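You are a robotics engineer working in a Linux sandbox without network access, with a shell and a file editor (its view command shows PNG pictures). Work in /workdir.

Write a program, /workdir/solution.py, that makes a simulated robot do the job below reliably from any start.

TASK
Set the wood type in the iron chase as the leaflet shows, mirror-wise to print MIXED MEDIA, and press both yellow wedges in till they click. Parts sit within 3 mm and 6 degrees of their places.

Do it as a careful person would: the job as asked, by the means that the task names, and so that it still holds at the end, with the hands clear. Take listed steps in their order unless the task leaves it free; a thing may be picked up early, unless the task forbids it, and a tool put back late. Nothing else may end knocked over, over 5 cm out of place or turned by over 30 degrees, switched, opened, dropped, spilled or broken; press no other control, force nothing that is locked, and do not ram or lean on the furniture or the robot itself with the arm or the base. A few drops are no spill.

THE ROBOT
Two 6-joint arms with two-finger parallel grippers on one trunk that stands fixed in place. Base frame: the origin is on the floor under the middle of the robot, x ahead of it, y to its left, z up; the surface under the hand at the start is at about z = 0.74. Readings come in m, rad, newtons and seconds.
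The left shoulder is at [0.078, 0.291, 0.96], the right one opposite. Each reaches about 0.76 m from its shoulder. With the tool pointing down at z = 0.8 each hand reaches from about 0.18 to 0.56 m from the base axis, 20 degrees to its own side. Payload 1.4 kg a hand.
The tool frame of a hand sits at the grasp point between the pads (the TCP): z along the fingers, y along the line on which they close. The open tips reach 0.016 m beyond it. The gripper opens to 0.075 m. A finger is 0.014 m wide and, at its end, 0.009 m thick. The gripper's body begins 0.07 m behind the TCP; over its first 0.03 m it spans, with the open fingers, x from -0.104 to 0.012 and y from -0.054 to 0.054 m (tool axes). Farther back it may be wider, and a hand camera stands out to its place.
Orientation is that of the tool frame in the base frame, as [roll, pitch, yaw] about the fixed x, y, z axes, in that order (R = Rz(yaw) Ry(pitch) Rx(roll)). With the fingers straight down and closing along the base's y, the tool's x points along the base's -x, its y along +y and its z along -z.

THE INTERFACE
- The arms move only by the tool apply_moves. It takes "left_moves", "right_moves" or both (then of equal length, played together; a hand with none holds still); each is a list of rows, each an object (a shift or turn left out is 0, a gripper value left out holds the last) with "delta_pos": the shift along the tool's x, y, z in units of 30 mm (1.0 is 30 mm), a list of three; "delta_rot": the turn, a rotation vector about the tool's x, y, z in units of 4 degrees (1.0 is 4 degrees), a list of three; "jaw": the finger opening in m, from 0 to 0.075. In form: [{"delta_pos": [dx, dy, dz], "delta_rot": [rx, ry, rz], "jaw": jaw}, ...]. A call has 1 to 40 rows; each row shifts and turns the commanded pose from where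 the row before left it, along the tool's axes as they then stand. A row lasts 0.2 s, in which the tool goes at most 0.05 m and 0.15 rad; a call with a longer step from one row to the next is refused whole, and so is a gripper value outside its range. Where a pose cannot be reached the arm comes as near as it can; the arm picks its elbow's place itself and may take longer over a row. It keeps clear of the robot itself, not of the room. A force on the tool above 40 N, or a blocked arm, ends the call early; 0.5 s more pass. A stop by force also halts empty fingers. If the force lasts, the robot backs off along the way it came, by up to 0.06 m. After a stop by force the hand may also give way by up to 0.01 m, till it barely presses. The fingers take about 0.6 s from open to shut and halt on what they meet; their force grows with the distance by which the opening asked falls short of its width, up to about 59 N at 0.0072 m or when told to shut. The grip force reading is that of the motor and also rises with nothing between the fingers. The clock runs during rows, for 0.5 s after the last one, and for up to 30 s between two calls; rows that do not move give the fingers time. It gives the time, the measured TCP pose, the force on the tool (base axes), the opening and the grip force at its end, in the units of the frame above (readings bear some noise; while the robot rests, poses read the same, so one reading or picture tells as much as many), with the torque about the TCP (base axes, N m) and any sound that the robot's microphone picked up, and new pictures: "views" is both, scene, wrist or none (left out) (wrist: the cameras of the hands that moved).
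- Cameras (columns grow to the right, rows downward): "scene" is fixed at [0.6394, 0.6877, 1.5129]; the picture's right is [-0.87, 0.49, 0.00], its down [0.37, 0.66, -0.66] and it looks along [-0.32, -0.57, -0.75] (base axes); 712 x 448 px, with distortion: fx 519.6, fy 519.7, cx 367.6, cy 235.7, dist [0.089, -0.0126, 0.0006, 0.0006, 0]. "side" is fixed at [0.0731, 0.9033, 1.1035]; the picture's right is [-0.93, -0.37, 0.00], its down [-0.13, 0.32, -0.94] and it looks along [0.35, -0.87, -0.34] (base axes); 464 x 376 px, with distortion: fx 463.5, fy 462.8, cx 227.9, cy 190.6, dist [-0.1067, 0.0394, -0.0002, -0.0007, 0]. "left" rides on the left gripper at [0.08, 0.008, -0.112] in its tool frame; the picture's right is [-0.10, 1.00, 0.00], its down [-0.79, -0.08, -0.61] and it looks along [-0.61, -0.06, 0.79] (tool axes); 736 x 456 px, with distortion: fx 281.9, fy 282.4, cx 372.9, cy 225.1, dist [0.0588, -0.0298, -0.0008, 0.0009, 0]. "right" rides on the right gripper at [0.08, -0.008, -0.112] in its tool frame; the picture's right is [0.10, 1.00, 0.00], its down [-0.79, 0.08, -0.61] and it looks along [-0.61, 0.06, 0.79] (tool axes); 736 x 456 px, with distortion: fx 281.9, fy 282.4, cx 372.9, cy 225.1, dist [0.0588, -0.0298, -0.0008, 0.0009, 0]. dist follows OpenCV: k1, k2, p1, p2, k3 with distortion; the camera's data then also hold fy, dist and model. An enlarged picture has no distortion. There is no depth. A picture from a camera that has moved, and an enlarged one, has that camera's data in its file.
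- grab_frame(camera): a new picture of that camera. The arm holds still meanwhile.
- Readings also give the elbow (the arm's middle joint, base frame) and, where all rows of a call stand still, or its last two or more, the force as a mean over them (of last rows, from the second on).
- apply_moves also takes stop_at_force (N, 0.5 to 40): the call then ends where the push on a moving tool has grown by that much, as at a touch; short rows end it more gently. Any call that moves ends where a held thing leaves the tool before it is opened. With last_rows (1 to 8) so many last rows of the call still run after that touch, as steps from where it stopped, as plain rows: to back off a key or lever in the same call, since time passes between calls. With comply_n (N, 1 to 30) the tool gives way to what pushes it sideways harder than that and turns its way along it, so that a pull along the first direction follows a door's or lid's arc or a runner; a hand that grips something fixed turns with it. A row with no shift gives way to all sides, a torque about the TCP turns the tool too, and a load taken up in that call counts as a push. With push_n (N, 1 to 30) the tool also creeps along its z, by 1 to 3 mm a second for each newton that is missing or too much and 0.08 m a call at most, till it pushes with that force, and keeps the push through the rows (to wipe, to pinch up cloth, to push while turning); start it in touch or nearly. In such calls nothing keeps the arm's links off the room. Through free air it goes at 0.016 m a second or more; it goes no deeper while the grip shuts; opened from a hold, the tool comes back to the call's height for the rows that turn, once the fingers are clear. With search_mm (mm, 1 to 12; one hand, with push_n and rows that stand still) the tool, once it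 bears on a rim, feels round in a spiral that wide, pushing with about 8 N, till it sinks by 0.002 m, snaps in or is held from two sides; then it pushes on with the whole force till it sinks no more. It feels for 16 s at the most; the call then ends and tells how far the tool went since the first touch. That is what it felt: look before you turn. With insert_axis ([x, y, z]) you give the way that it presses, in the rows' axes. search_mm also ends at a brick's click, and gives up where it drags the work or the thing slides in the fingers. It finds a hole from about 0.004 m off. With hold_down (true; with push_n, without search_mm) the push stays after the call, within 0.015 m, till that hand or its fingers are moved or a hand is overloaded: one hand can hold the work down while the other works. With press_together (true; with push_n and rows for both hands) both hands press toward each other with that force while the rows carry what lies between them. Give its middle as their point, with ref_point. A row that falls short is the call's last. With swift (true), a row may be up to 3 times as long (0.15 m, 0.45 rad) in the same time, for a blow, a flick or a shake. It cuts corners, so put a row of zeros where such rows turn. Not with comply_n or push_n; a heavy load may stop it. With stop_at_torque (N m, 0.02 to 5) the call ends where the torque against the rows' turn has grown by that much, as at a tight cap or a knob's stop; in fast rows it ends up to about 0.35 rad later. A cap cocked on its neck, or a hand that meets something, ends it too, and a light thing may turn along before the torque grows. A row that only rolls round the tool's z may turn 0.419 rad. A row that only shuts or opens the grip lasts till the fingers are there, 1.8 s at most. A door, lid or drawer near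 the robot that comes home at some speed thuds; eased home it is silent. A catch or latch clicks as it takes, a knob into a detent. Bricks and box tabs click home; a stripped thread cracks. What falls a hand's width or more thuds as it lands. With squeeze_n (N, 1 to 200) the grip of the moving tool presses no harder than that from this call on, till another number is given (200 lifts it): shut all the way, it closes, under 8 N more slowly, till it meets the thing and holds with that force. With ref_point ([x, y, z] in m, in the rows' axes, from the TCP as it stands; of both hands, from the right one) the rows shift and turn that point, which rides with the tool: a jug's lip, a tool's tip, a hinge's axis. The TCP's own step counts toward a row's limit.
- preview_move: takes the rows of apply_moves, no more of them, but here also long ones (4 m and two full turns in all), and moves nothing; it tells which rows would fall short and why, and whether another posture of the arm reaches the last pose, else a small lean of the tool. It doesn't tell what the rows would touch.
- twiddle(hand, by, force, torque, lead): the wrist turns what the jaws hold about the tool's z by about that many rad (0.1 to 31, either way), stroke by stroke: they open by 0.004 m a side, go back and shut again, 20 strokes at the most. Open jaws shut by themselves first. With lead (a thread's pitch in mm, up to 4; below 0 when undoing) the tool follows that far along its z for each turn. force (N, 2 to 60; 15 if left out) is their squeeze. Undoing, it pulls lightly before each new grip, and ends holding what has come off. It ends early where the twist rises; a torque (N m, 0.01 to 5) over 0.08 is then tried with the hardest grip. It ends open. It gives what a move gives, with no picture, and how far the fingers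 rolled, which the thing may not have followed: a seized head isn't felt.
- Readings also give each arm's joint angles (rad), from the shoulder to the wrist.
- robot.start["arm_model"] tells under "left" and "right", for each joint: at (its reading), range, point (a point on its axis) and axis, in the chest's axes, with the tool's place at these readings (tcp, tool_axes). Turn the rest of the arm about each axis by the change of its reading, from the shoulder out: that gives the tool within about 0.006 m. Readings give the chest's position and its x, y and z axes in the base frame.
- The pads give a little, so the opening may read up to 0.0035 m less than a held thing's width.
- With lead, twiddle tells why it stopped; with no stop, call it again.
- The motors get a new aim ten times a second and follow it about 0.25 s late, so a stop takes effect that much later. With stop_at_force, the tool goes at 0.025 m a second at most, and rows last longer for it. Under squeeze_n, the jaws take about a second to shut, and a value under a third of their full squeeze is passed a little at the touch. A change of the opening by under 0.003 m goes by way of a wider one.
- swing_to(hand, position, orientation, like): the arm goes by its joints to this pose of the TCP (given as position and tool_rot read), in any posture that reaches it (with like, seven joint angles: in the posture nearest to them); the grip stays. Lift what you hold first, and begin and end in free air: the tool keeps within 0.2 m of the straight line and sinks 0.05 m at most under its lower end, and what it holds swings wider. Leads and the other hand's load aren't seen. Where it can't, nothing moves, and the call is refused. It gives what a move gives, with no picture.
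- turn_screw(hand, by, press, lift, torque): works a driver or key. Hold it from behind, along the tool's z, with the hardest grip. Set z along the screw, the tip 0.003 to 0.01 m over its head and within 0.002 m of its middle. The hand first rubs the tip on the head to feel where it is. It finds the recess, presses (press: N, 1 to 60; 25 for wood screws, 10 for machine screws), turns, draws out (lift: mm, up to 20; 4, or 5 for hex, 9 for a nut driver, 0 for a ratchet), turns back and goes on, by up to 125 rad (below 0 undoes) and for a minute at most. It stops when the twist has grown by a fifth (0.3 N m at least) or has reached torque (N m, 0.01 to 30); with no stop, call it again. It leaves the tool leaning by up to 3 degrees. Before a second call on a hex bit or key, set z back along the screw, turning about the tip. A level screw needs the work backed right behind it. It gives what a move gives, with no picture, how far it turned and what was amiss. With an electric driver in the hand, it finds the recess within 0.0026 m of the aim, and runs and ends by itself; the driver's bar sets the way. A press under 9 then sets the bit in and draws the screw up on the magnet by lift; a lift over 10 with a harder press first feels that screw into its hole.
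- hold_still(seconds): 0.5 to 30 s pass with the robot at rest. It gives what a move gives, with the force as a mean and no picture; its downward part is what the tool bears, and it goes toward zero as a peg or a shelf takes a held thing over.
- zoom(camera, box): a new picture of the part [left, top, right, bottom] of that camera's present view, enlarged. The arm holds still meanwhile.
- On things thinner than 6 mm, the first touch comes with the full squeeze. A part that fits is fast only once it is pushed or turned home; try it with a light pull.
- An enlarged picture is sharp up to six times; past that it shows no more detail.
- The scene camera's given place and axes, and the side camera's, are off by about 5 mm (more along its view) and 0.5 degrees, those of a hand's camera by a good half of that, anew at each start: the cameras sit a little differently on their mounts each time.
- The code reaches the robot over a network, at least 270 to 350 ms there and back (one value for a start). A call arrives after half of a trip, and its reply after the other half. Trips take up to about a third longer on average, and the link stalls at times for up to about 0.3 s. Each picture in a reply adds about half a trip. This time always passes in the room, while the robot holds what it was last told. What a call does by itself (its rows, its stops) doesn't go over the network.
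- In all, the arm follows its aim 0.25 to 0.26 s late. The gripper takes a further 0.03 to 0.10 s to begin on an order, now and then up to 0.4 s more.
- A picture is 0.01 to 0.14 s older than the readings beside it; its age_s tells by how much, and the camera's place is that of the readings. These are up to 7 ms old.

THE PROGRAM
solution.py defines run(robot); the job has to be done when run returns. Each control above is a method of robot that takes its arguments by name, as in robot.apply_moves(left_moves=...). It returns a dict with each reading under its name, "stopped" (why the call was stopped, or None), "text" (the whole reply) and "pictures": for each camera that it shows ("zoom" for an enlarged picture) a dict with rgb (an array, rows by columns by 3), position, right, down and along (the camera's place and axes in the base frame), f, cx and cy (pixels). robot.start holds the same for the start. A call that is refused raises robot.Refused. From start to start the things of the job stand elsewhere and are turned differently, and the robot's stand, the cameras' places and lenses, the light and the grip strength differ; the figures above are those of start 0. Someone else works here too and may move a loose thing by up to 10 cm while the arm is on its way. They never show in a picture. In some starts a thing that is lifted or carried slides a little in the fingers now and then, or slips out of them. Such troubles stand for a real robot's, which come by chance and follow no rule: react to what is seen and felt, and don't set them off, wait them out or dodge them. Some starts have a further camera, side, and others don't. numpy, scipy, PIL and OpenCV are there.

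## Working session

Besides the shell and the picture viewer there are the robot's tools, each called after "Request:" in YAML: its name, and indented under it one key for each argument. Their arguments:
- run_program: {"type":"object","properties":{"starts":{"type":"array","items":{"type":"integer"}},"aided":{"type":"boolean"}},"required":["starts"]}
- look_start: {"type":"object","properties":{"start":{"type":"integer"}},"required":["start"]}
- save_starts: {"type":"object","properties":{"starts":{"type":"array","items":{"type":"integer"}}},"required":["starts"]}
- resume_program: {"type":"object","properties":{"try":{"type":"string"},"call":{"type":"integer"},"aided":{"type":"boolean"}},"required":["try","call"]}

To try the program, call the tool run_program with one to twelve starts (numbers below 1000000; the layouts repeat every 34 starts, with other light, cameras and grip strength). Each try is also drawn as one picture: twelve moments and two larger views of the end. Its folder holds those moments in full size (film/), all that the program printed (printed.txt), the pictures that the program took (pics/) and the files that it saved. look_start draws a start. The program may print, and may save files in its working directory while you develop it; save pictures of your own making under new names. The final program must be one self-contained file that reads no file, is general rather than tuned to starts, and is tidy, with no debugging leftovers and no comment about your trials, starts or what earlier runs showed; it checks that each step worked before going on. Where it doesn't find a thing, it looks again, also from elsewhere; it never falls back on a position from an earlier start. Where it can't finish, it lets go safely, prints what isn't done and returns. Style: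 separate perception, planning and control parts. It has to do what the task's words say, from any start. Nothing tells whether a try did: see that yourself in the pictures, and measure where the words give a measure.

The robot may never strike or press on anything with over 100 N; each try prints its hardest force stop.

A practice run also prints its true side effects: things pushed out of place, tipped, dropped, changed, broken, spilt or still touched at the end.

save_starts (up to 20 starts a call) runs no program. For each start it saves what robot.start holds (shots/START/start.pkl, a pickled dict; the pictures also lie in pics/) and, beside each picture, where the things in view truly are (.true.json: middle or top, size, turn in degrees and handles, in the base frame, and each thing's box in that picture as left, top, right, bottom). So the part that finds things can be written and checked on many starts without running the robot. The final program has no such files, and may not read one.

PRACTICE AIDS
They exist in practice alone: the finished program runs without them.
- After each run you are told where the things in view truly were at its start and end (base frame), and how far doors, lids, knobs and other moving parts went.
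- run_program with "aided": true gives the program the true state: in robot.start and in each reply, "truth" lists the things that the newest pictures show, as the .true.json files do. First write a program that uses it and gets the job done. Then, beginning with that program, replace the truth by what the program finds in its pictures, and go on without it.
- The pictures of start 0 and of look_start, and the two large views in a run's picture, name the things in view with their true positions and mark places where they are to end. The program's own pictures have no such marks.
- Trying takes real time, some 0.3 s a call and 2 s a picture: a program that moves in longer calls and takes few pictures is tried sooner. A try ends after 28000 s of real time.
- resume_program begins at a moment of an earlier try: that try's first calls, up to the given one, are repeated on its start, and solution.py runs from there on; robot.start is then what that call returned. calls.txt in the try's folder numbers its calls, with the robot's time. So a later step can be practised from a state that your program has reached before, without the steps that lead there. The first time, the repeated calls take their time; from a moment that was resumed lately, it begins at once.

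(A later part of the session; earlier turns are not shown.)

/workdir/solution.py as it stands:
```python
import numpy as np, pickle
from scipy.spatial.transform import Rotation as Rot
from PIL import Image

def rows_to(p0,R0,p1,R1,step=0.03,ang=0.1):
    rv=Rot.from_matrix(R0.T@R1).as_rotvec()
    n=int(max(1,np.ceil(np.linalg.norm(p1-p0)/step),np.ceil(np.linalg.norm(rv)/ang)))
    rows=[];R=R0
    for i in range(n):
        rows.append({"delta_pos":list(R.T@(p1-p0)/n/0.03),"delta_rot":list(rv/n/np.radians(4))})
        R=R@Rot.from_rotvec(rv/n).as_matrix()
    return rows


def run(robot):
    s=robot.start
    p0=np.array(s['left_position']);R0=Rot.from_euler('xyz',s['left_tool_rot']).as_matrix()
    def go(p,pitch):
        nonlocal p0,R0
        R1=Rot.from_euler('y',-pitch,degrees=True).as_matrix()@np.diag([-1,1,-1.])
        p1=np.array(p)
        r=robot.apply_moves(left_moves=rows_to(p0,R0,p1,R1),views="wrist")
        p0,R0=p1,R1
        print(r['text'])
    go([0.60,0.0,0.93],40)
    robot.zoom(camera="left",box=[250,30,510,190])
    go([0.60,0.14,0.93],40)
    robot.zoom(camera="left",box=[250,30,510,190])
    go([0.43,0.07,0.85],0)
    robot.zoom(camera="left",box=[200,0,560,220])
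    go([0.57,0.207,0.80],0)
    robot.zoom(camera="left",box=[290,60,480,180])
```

View /workdir/pics/a.png

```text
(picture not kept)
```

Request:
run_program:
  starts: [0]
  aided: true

```text
start 0: the program ran to its end; ended at 14 s after 8 calls; force stops 0; side effects: none; picture: runs/005_start0/film.png
truly, at the start (base frame, m): iron chase middle [0.386, 0.06, 0.754], turned -84.0 degrees; letter m block middle [0.368, 0.458, 0.755], turned -37.0 degrees; letter i block middle [0.256, -0.009, 0.752], turned 72.0 degrees; letter x block middle [0.349, 0.359, 0.758], turned -149.0 degrees; letter e block middle [0.34, -0.17, 0.758], turned -106.0 degrees; letter d block middle [0.267, 0.359, 0.755], turned 93.0 degrees; red diamond block middle [0.326, -0.253, 0.758], turned 75.0 degrees; blue star block middle [0.4, -0.32, 0.758], turned 39.0 degrees; letter m block middle [0.276, 0.228, 0.757], turned -39.0 degrees; letter e block middle [0.533, -0.123, 0.758], turned -31.0 degrees; letter d block middle [0.554, 0.283, 0.758], turned -19.0 degrees; letter i block middle [0.468, -0.251, 0.758], turned -148.0 degrees; letter a block middle [0.48, 0.419, 0.758], turned -44.0 degrees; spacing bar middle [0.54, -0.001, 0.752], turned -61.0 degrees; yellow wedge middle [0.557, 0.207, 0.756], turned 40.0 degrees; yellow wedge middle [0.516, -0.241, 0.756], turned 146.0 degrees
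truly, at the end (base frame, m): iron chase middle [0.386, 0.06, 0.754], turned -84.0 degrees; letter m block middle [0.368, 0.458, 0.755], turned -37.0 degrees; letter i block middle [0.256, -0.009, 0.752], turned 72.0 degrees; letter x block middle [0.349, 0.359, 0.758], turned -149.0 degrees; letter e block middle [0.34, -0.17, 0.758], turned -106.0 degrees; letter d block middle [0.267, 0.359, 0.755], turned 93.0 degrees; red diamond block middle [0.326, -0.253, 0.758], turned 75.0 degrees; blue star block middle [0.4, -0.32, 0.758], turned 39.0 degrees; letter m block middle [0.276, 0.228, 0.757], turned -39.0 degrees; letter e block middle [0.533, -0.123, 0.758], turned -31.0 degrees; letter d block middle [0.554, 0.283, 0.758], turned -19.0 degrees; letter i block middle [0.468, -0.251, 0.758], turned -148.0 degrees; letter a block middle [0.48, 0.419, 0.758], turned -44.0 degrees; spacing bar middle [0.54, -0.001, 0.752], turned -61.0 degrees; yellow wedge middle [0.557, 0.207, 0.756], turned 40.0 degrees; yellow wedge middle [0.516, -0.241, 0.756], turned 146.0 degrees
.3
left_position: [0.5833, 0.147, 0.9287]
left_tool_rot: [3.138, 0.656, -3.138]
left_contact_force: [5.3, -2.2, 1.1]
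left_torque: [0.06, 0.02, 0.04]
left_finger_gap: 0.0751
left_gripper_force: 0.1
left_joint angles: [0.325, 0.684, 0.0, 1.196, 0.634, 1.772, 0.264]
left_elbow: [0.2372, 0.2406, 1.1652]
right_position: [0.2648, -0.0694, 0.9956]
right_tool_rot: [-3.138, 0.007, -3.137]
right_contact_force: [-0.4, -0.3, 0.0]
right_torque: [-0.01, 0.04, -0.03]
right_finger_gap: 0.0748
right_gripper_force: 0.1
right_joint angles: [0.75, 0.258, 0.0, 1.47, 1.41, 1.578, 0.747]
right_elbow: [0.1232, -0.2402, 1.2156]
left joints allow a turn about the tool's z of: [2.269, -1.745]
chest position: [0.0002, -0.0002, 0.96]
chest axes: [[1.0, 0.0, 0.0], [0.0, 1.0, 0.0], [0.0, 0.0, 1.0]]
time_s: 9.3
left_position: [0.4126, 0.0825, 0.8621]
left_tool_rot: [3.138, -0.021, 3.138]
left_contact_force: [-2.4, 2.5, -1.0]
left_torque: [0.01, -0.05, -0.06]
left_finger_gap: 0.0751
left_gripper_force: 0.0
left_joint angles: [0.499, 0.796, 0.0, 1.187, 1.178, 1.564, 0.496]
left_elbow: [0.2434, 0.2007, 1.1433]
right_position: [0.2648, -0.0694, 0.9956]
right_tool_rot: [-3.138, 0.007, -3.137]
right_contact_force: [-0.2, 0.2, -0.5]
right_torque: [-0.01, 0.0, 0.01]
right_finger_gap: 0.0748
right_gripper_force: 0.1
right_joint angles: [0.75, 0.258, 0.0, 1.47, 1.41, 1.578, 0.747]
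right_elbow: [0.1232, -0.2402, 1.2156]
left joints allow a turn about the tool's z of: [2.618, -1.571]
chest position: [0.0002, -0.0002, 0.96]
chest axes: [[1.0, 0.0, 0.0], [0.0, 1.0, 0.0], [0.0, 0.0, 1.0]]
time_s: 12.6
left_position: [0.5552, 0.1909, 0.818]
left_tool_rot: [-3.119, 0.098, -3.14]
left_contact_force: [-3.8, 0.3, -0.4]
left_torque: [-0.09, -0.52, 0.04]
left_finger_gap: 0.0751
left_gripper_force: 0.1
left_joint angles: [0.199, 1.342, 0.0, 0.302, 1.396, 1.567, 0.201]
left_elbow: [0.3321, 0.244, 1.0185]
left hand out of reach, approached as far as the arm can: row 7 (row 7: joint 4 at its end (1 is at the shoulder); short by 0.029 m and 0.0 rad)
right_position: [0.2648, -0.0694, 0.9956]
right_tool_rot: [-3.138, 0.007, -3.137]
right_contact_force: [0.1, 0.0, 0.6]
right_torque: [0.03, -0.01, 0.0]
right_finger_gap: 0.0748
right_gripper_force: 0.2
right_joint angles: [0.75, 0.258, 0.0, 1.47, 1.41, 1.578, 0.747]
right_elbow: [0.1232, -0.2402, 1.2156]
left joints allow a turn about the tool's z of: [2.269, -1.92]
chest position: [0.0002, -0.0002, 0.96]
chest axes: [[1.0, 0.0, 0.0], [0.0, 1.0, 0.0], [0.0, 0.0, 1.0]]
```

```bash
cd /workdir; d=$(ls -d runs/*|tail -1); ls $d/pics; python3 -c "
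from PIL import Image
import glob
a=[Image.open(f).rotate(180) for f in sorted(glob.glob('$d/pics/*.png'))[4:]]
im=Image.new('RGB',(736*2,456*4));[im.paste(x,(736*(i%2),456*(i//2))) for i,x in enumerate(a)];im.save('pics/b.png')"
```

```text
000_left.json
000_left.png
000_right.json
000_right.png
000_scene.json
000_scene.png
000_side.json
000_side.png
001_left.json
001_left.png
002_zoom.json
002_zoom.png
003_left.json
003_left.png
005_zoom.json
005_zoom.png
006_left.json
006_left.png
007_zoom.json
007_zoom.png
008_left.json
008_left.png
010_zoom.json
010_zoom.png
```

View /workdir/pics/b.png

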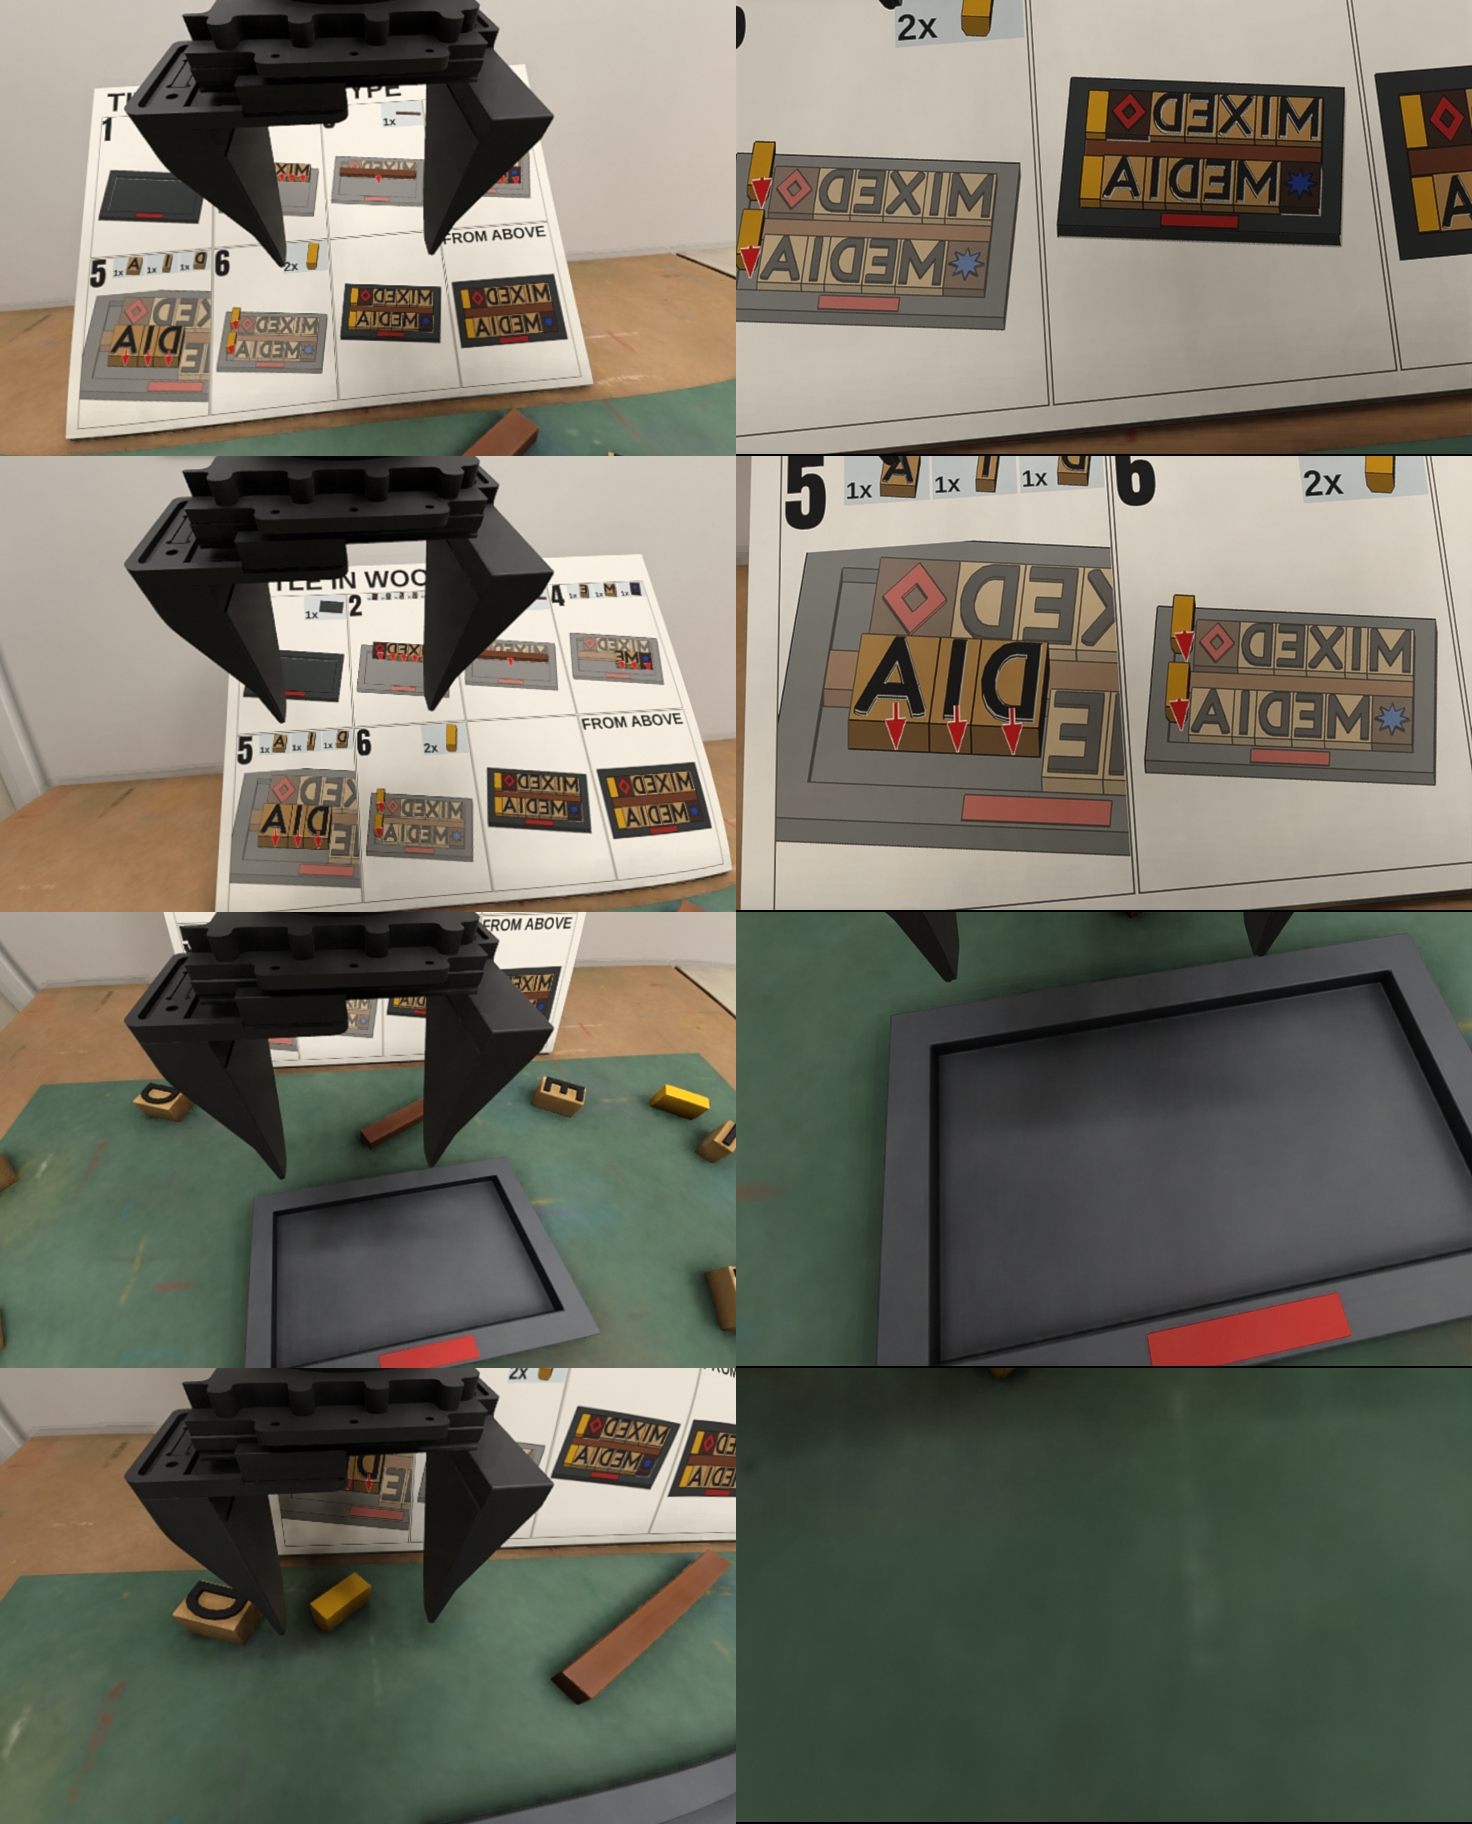

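```bash
cd /workdir; cat > truth.py <<'EOF'
import json,glob,pickle,numpy as np
def things(i):
    out={}
    for f in sorted(glob.glob(f'/workdir/shots/{i}/pics/*.true.json')):
        for t in json.load(open(f))['things']:
            out[(t['name'],tuple(t['centre']))]=t
    return list(out.values())
def start(i): return pickle.load(open(f'/workdir/shots/{i}/start.pkl','rb'))
EOF
python3 - <<'EOF'
from truth import *
import collections
sz=collections.defaultdict(set)
import cv2
ims=[]
for i in range(20):
    T=things(i); s=start(i)
    c=[t for t in T if 'chase' in t['name']][0]
    b=[t for t in T if 'bar' in t['name']][0]
    P=np.array([t['centre'] for t in T if 'chase' not in t['name'] and 'bar' not in t['name']])
    D=np.linalg.norm(P[:,None,:2]-P[None,:,:2],axis=2)+np.eye(len(P))
    r=np.minimum(np.hypot(P[:,0]-.06,P[:,1]-.3),np.hypot(P[:,0]-.06,P[:,1]+.3))
    print(i,len(T),'chase',c['centre'],c['yaw'],'bar',b['centre'],b['yaw'],b['tilt'],'x',P[:,0].min(),P[:,0].max(),'y',P[:,1].min(),P[:,1].max(),'mind %.3f r %.3f %.3f'%(D.min(),r.min(),r.max()),'tilts',[t['tilt'] for t in T if t['tilt']],list(s['pictures'])[3:],s['pictures']['scene']['position'].round(2),s['pictures']['left']['f'])
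    for t in T: sz[t['name']].add(tuple(t['size']))
    ims.append(cv2.resize(s['pictures']['scene']['rgb'],(534,336),interpolation=cv2.INTER_AREA))
print(dict(sz))
im=np.vstack([np.hstack(ims[i*4:i*4+4]) for i in range(5)])
cv2.imwrite('pics/a.png',im[...,::-1])
EOF
```

```text
0 16 chase [0.386, 0.06, 0.754] -84.0 bar [0.54, -0.001, 0.752] -61.0 0 x 0.256 0.557 y -0.32 0.458 mind 0.049 r 0.215 0.506 tilts [8, 11, 12] ['side'] [0.64 0.69 1.51] 281.9
1 16 chase [0.382, 0.05, 0.754] -90.0 bar [0.558, 0.094, 0.752] 92.0 0 x 0.25 0.579 y -0.327 0.439 mind 0.053 r 0.214 0.532 tilts [12, 12] ['side'] [0.68 0.63 1.58] 281.9
2 16 chase [0.429, -0.038, 0.754] -90.0 bar [0.549, 0.068, 0.752] 94.0 0 x 0.322 0.598 y -0.412 0.358 mind 0.052 r 0.282 0.540 tilts [17, 13, 13] ['side'] [ 0.56 -0.65  1.55] 281.9
3 16 chase [0.291, -0.005, 0.754] 74.0 bar [0.468, 0.004, 0.752] -89.0 0 x 0.22 0.516 y -0.342 0.371 mind 0.055 r 0.167 0.484 tilts [13] ['side'] [-0.21 -0.9   1.54] 281.9
4 16 chase [0.415, 0.005, 0.754] 88.0 bar [0.589, 0.131, 0.752] -91.0 0 x 0.308 0.632 y -0.326 0.392 mind 0.054 r 0.280 0.586 tilts [] ['side'] [ 0.63 -0.64  1.45] 281.9
5 16 chase [0.382, 0.05, 0.754] -90.0 bar [0.498, 0.014, 0.752] -78.0 0 x 0.258 0.556 y -0.345 0.463 mind 0.070 r 0.210 0.527 tilts [17, 17] ['side'] [ 0.58 -0.72  1.48] 281.9
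6 16 chase [0.429, 0.0, 0.754] -90.0 bar [0.574, -0.001, 0.752] -88.0 0 x 0.331 0.621 y -0.352 0.36 mind 0.056 r 0.288 0.614 tilts [] ['side'] [ 0.73 -0.64  1.44] 281.9
7 16 chase [0.511, 0.105, 0.754] -2.0 bar [0.479, 0.316, 0.752] -175.0 0 x 0.302 0.644 y -0.17 0.483 mind 0.064 r 0.252 0.591 tilts [14, 8] ['side'] [ 0.65 -0.32  1.59] 281.9
8 16 chase [0.332, 0.1, 0.754] -90.0 bar [0.482, -0.052, 0.752] 93.0 0 x 0.202 0.545 y -0.283 0.501 mind 0.065 r 0.183 0.512 tilts [9, 11, 13] ['side'] [0.05 0.84 1.43] 281.9
9 16 chase [0.332, -0.05, 0.754] -90.0 bar [0.467, -0.013, 0.752] -83.0 0 x 0.209 0.506 y -0.453 0.254 mind 0.065 r 0.165 0.481 tilts [10, 13, 10] ['side'] [ 0.65 -0.63  1.55] 281.9
10 16 chase [0.482, 0.05, 0.754] -90.0 bar [0.572, 0.347, 0.752] -1.0 0 x 0.366 0.651 y -0.327 0.407 mind 0.048 r 0.309 0.658 tilts [9, 13] ['side'] [0.77 0.59 1.54] 281.9
11 16 chase [0.382, 0.1, 0.754] -90.0 bar [0.527, 0.1, 0.752] -88.0 0 x 0.261 0.575 y -0.294 0.495 mind 0.082 r 0.209 0.566 tilts [14, 13, 10, 17] ['side'] [ 0.64 -0.33  1.68] 281.9
12 16 chase [0.382, 0.05, 0.754] -90.0 bar [0.483, 0.058, 0.752] 94.0 0 x 0.253 0.562 y -0.355 0.285 mind 0.044 r 0.232 0.532 tilts [14, 9, 14] ['side'] [ 0.71 -0.44  1.6 ] 281.9
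13 16 chase [0.432, 0.05, 0.754] -90.0 bar [0.538, -0.219, 0.752] 86.0 0 x 0.313 0.63 y -0.387 0.429 mind 0.073 r 0.297 0.598 tilts [11, 8] ['side'] [ 0.65 -0.46  1.64] 281.9
14 16 chase [0.354, 0.005, 0.754] -180.0 bar [0.527, 0.0, 0.752] -88.0 0 x 0.253 0.583 y -0.364 0.384 mind 0.052 r 0.199 0.571 tilts [10] ['side'] [ 0.63 -0.56  1.61] 281.9
15 16 chase [0.403, -0.076, 0.754] -89.0 bar [0.524, -0.029, 0.752] 105.0 0 x 0.306 0.622 y -0.439 0.318 mind 0.064 r 0.252 0.567 tilts [14, 12] ['side'] [0.6  0.54 1.56] 281.9
16 16 chase [0.432, 0.0, 0.754] -90.0 bar [0.561, -0.033, 0.752] 97.0 0 x 0.303 0.635 y -0.378 0.35 mind 0.065 r 0.268 0.622 tilts [17, 13, 90] ['side'] [ 0.56 -0.65  1.6 ] 281.9
17 16 chase [0.482, 0.05, 0.754] -90.0 bar [0.633, 0.09, 0.752] 85.0 0 x 0.361 0.688 y -0.305 0.428 mind 0.063 r 0.331 0.662 tilts [10, 8] ['side'] [ 0.75 -0.36  1.62] 281.9
18 16 chase [0.476, 0.149, 0.754] -91.0 bar [0.638, 0.373, 0.752] 93.0 0 x 0.361 0.676 y -0.258 0.537 mind 0.050 r 0.318 0.648 tilts [18, 10] ['side'] [-0.16  1.05  1.59] 281.9
19 16 chase [0.482, 0.1, 0.754] -90.0 bar [0.62, 0.041, 0.752] 120.0 0 x 0.369 0.674 y -0.321 0.435 mind 0.068 r 0.309 0.625 tilts [11] ['side'] [0.65 0.69 1.53] 281.9
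{'iron chase': {(0.22, 0.131, 0.016)}, 'letter m block': {(0.036, 0.04, 0.023)}, 'letter i block': {(0.017, 0.04, 0.023)}, 'letter x block': {(0.03, 0.04, 0.023)}, 'letter e block': {(0.025, 0.04, 0.023)}, 'letter d block': {(0.028, 0.04, 0.023)}, 'red diamond block': {(0.034, 0.04, 0.023)}, 'blue star block': {(0.031, 0.04, 0.023)}, 'letter a block': {(0.033, 0.04, 0.023)}, 'spacing bar': {(0.186, 0.018, 0.013)}, 'yellow wedge': {(0.016, 0.038, 0.021)}}
```

View /workdir/pics/a.png

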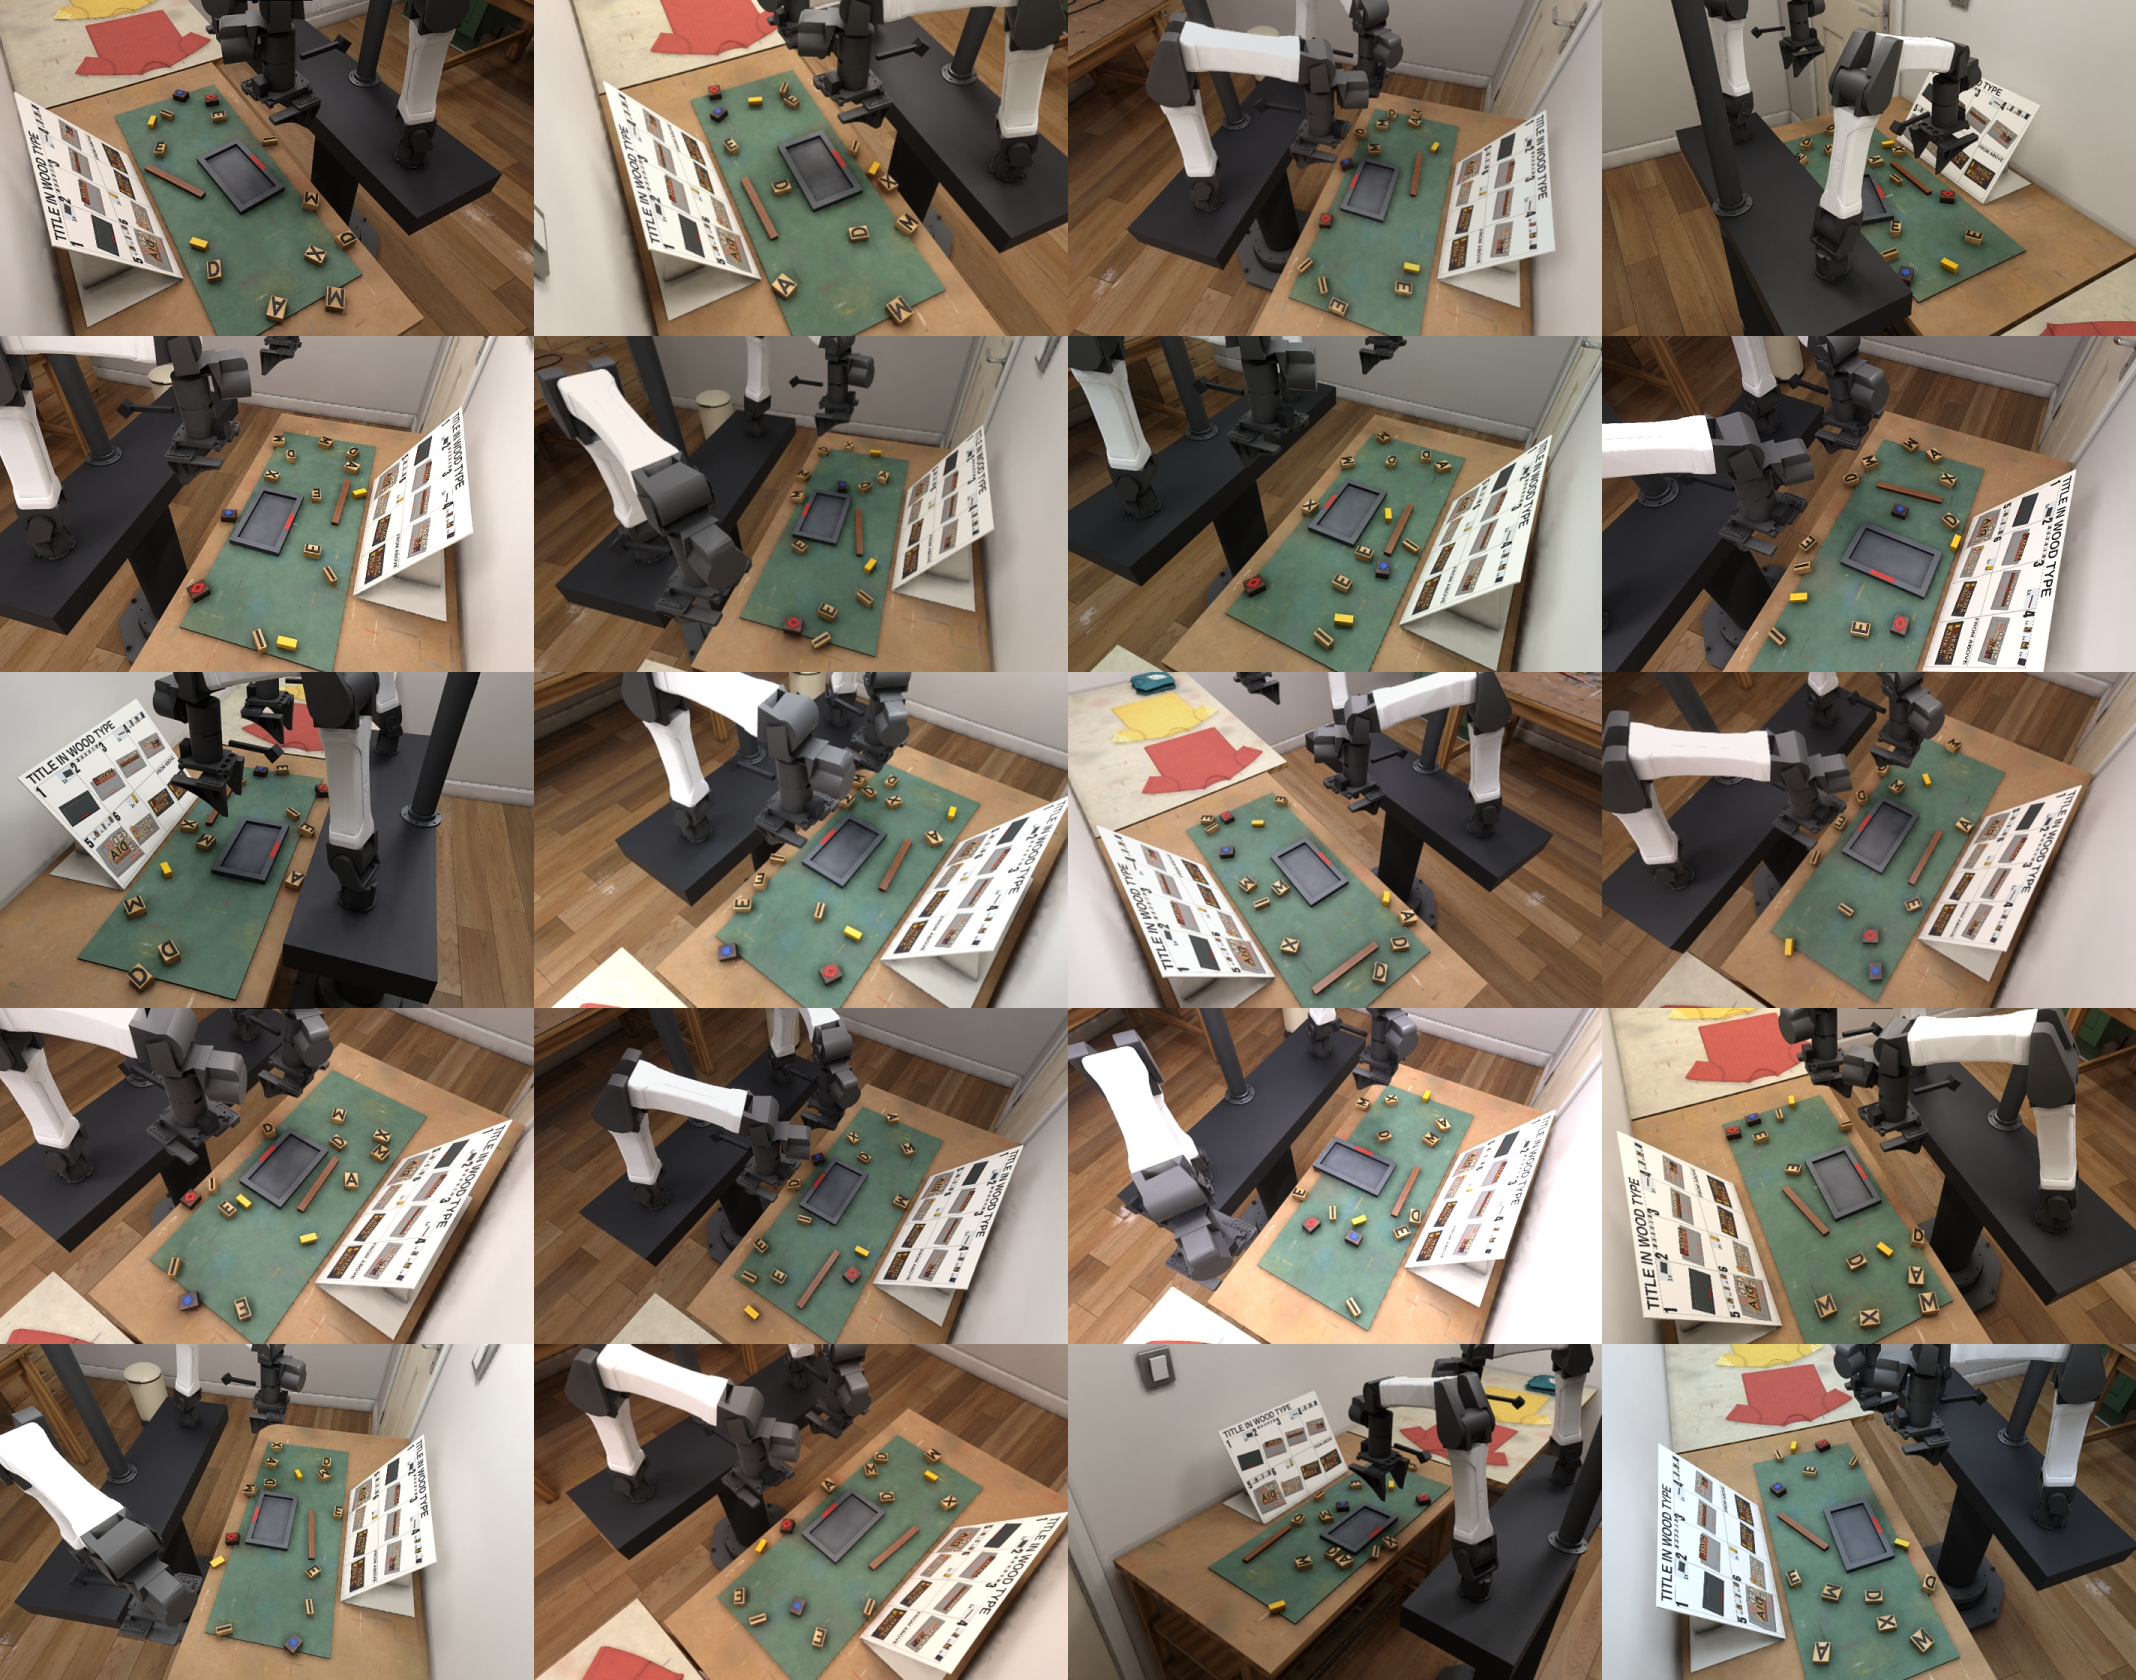

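```bash
cd /workdir; mkdir -p exp; cat > exp/lib.py <<'EOF'
import numpy as np, pickle
from scipy.spatial.transform import Rotation as Rot
def rv(v): return Rot.from_rotvec(v).as_matrix()
def Rz(d): return rv([0,0,np.radians(d)])
def Ry(d): return rv([0,np.radians(d),0])
DOWN=np.diag([-1,1,-1.])
def rows_to(p0,R0,p1,R1,step=0.03,ang=0.1,n=None):
    v=Rot.from_matrix(R0.T@R1).as_rotvec()
    n=n or int(max(1,np.ceil(np.linalg.norm(p1-p0)/step),np.ceil(np.linalg.norm(v)/ang)))
    rows=[];R=R0
    for i in range(n):
        rows.append({"delta_pos":[float(x) for x in R.T@(p1-p0)/n/0.03],"delta_rot":[float(x) for x in v/n/np.radians(4)]})
        R=R@rv(v/n)
    return rows
LOG=[]
class A:
    def __init__(s,robot,side):
        s.robot=robot;s.side=side;s.r=robot.start
        s.p,s.R=s.read()
    def read(s): return np.array(s.r[s.side+'_position']),Rot.from_euler('xyz',s.r[s.side+'_tool_rot']).as_matrix()
    def go(s,p,R=None,jaw=None,tag='',n=None,step=0.03,still=0,**kw):
        p=np.array(p,float);R=s.R if R is None else R
        rows=rows_to(s.p,s.R,p,R,n=n,step=step)+[{} for _ in range(still)]
        if jaw is not None: rows[0]['jaw']=jaw
        s.r=s.robot.apply_moves(**{s.side+'_moves':rows},**kw)
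        s.p,s.R=p,R
        s.log(tag)
        return s.r
    def log(s,tag): LOG.append(dict(tag=tag,side=s.side,p=s.p.copy(),R=s.R.copy(),r=s.r))
    def hold(s,t,tag='hold'):
        s.r=s.robot.hold_still(seconds=t);s.log(tag)
    def pic(s,box=None,tag='pic'):
        z=s.robot.grab_frame(camera=s.side) if box is None else s.robot.zoom(camera=s.side,box=box)
        LOG.append(dict(tag=tag,side=s.side,p=s.p.copy(),R=s.R.copy(),r=s.r,pic=list(z['pictures'].values())[0],truth=z.get('truth')))
def save(): pickle.dump(LOG,open('log.pkl','wb'))
EOF
cat exp/lib.py > solution.py; cat >> solution.py <<'EOF'
def run(robot):
    a=A(robot,'left')
    p=np.array([0.40,0.08,0.83]);R=Rz(-85)@DOWN
    a.go(p,R,tag='go')
    a.hold(0.5);a.hold(1);a.hold(3)
    for ax in range(3):
        for d in list(range(1,13))+list(range(11,-13,-1))+list(range(-11,1)):
            q=p.copy();q[ax]+=d*0.001
            a.go(q,tag='ax%d'%ax)
    save()
EOF
```

```text
(no output)
```

Request:
run_program:
  starts: [0]

```text
start 0: the program ran to its end; ended at 174 s after 148 calls; force stops 0; side effects: none; picture: runs/006_start0/film.png
truly, at the start (base frame, m): iron chase middle [0.386, 0.06, 0.754], turned -84.0 degrees; letter m block middle [0.368, 0.458, 0.755], turned -37.0 degrees; letter i block middle [0.256, -0.009, 0.752], turned 72.0 degrees; letter x block middle [0.349, 0.359, 0.758], turned -149.0 degrees; letter e block middle [0.34, -0.17, 0.758], turned -106.0 degrees; letter d block middle [0.267, 0.359, 0.755], turned 93.0 degrees; red diamond block middle [0.326, -0.253, 0.758], turned 75.0 degrees; blue star block middle [0.4, -0.32, 0.758], turned 39.0 degrees; letter m block middle [0.276, 0.228, 0.757], turned -39.0 degrees; letter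 e block middle [0.533, -0.123, 0.758], turned -31.0 degrees; letter d block middle [0.554, 0.283, 0.758], turned -19.0 degrees; letter i block middle [0.468, -0.251, 0.758], turned -148.0 degrees; letter a block middle [0.48, 0.419, 0.758], turned -44.0 degrees; spacing bar middle [0.54, -0.001, 0.752], turned -61.0 degrees; yellow wedge middle [0.557, 0.207, 0.756], turned 40.0 degrees; yellow wedge middle [0.516, -0.241, 0.756], turned 146.0 degrees
truly, at the end (base frame, m): iron chase middle [0.386, 0.06, 0.754], turned -84.0 degrees; letter m block middle [0.368, 0.458, 0.755], turned -37.0 degrees; letter i block middle [0.256, -0.009, 0.752], turned 72.0 degrees; letter x block middle [0.349, 0.359, 0.758], turned -149.0 degrees; letter e block middle [0.34, -0.17, 0.758], turned -106.0 degrees; letter d block middle [0.267, 0.359, 0.755], turned 93.0 degrees; red diamond block middle [0.326, -0.253, 0.758], turned 75.0 degrees; blue star block middle [0.4, -0.32, 0.758], turned 39.0 degrees; letter m block middle [0.276, 0.228, 0.757], turned -39.0 degrees; letter e block middle [0.533, -0.123, 0.758], turned -31.0 degrees; letter d block middle [0.554, 0.283, 0.758], turned -19.0 degrees; letter i block middle [0.468, -0.251, 0.758], turned -148.0 degrees; letter a block middle [0.48, 0.419, 0.758], turned -44.0 degrees; spacing bar middle [0.54, -0.001, 0.752], turned -61.0 degrees; yellow wedge middle [0.557, 0.207, 0.756], turned 40.0 degrees; yellow wedge middle [0.516, -0.241, 0.756], turned 146.0 degrees
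```

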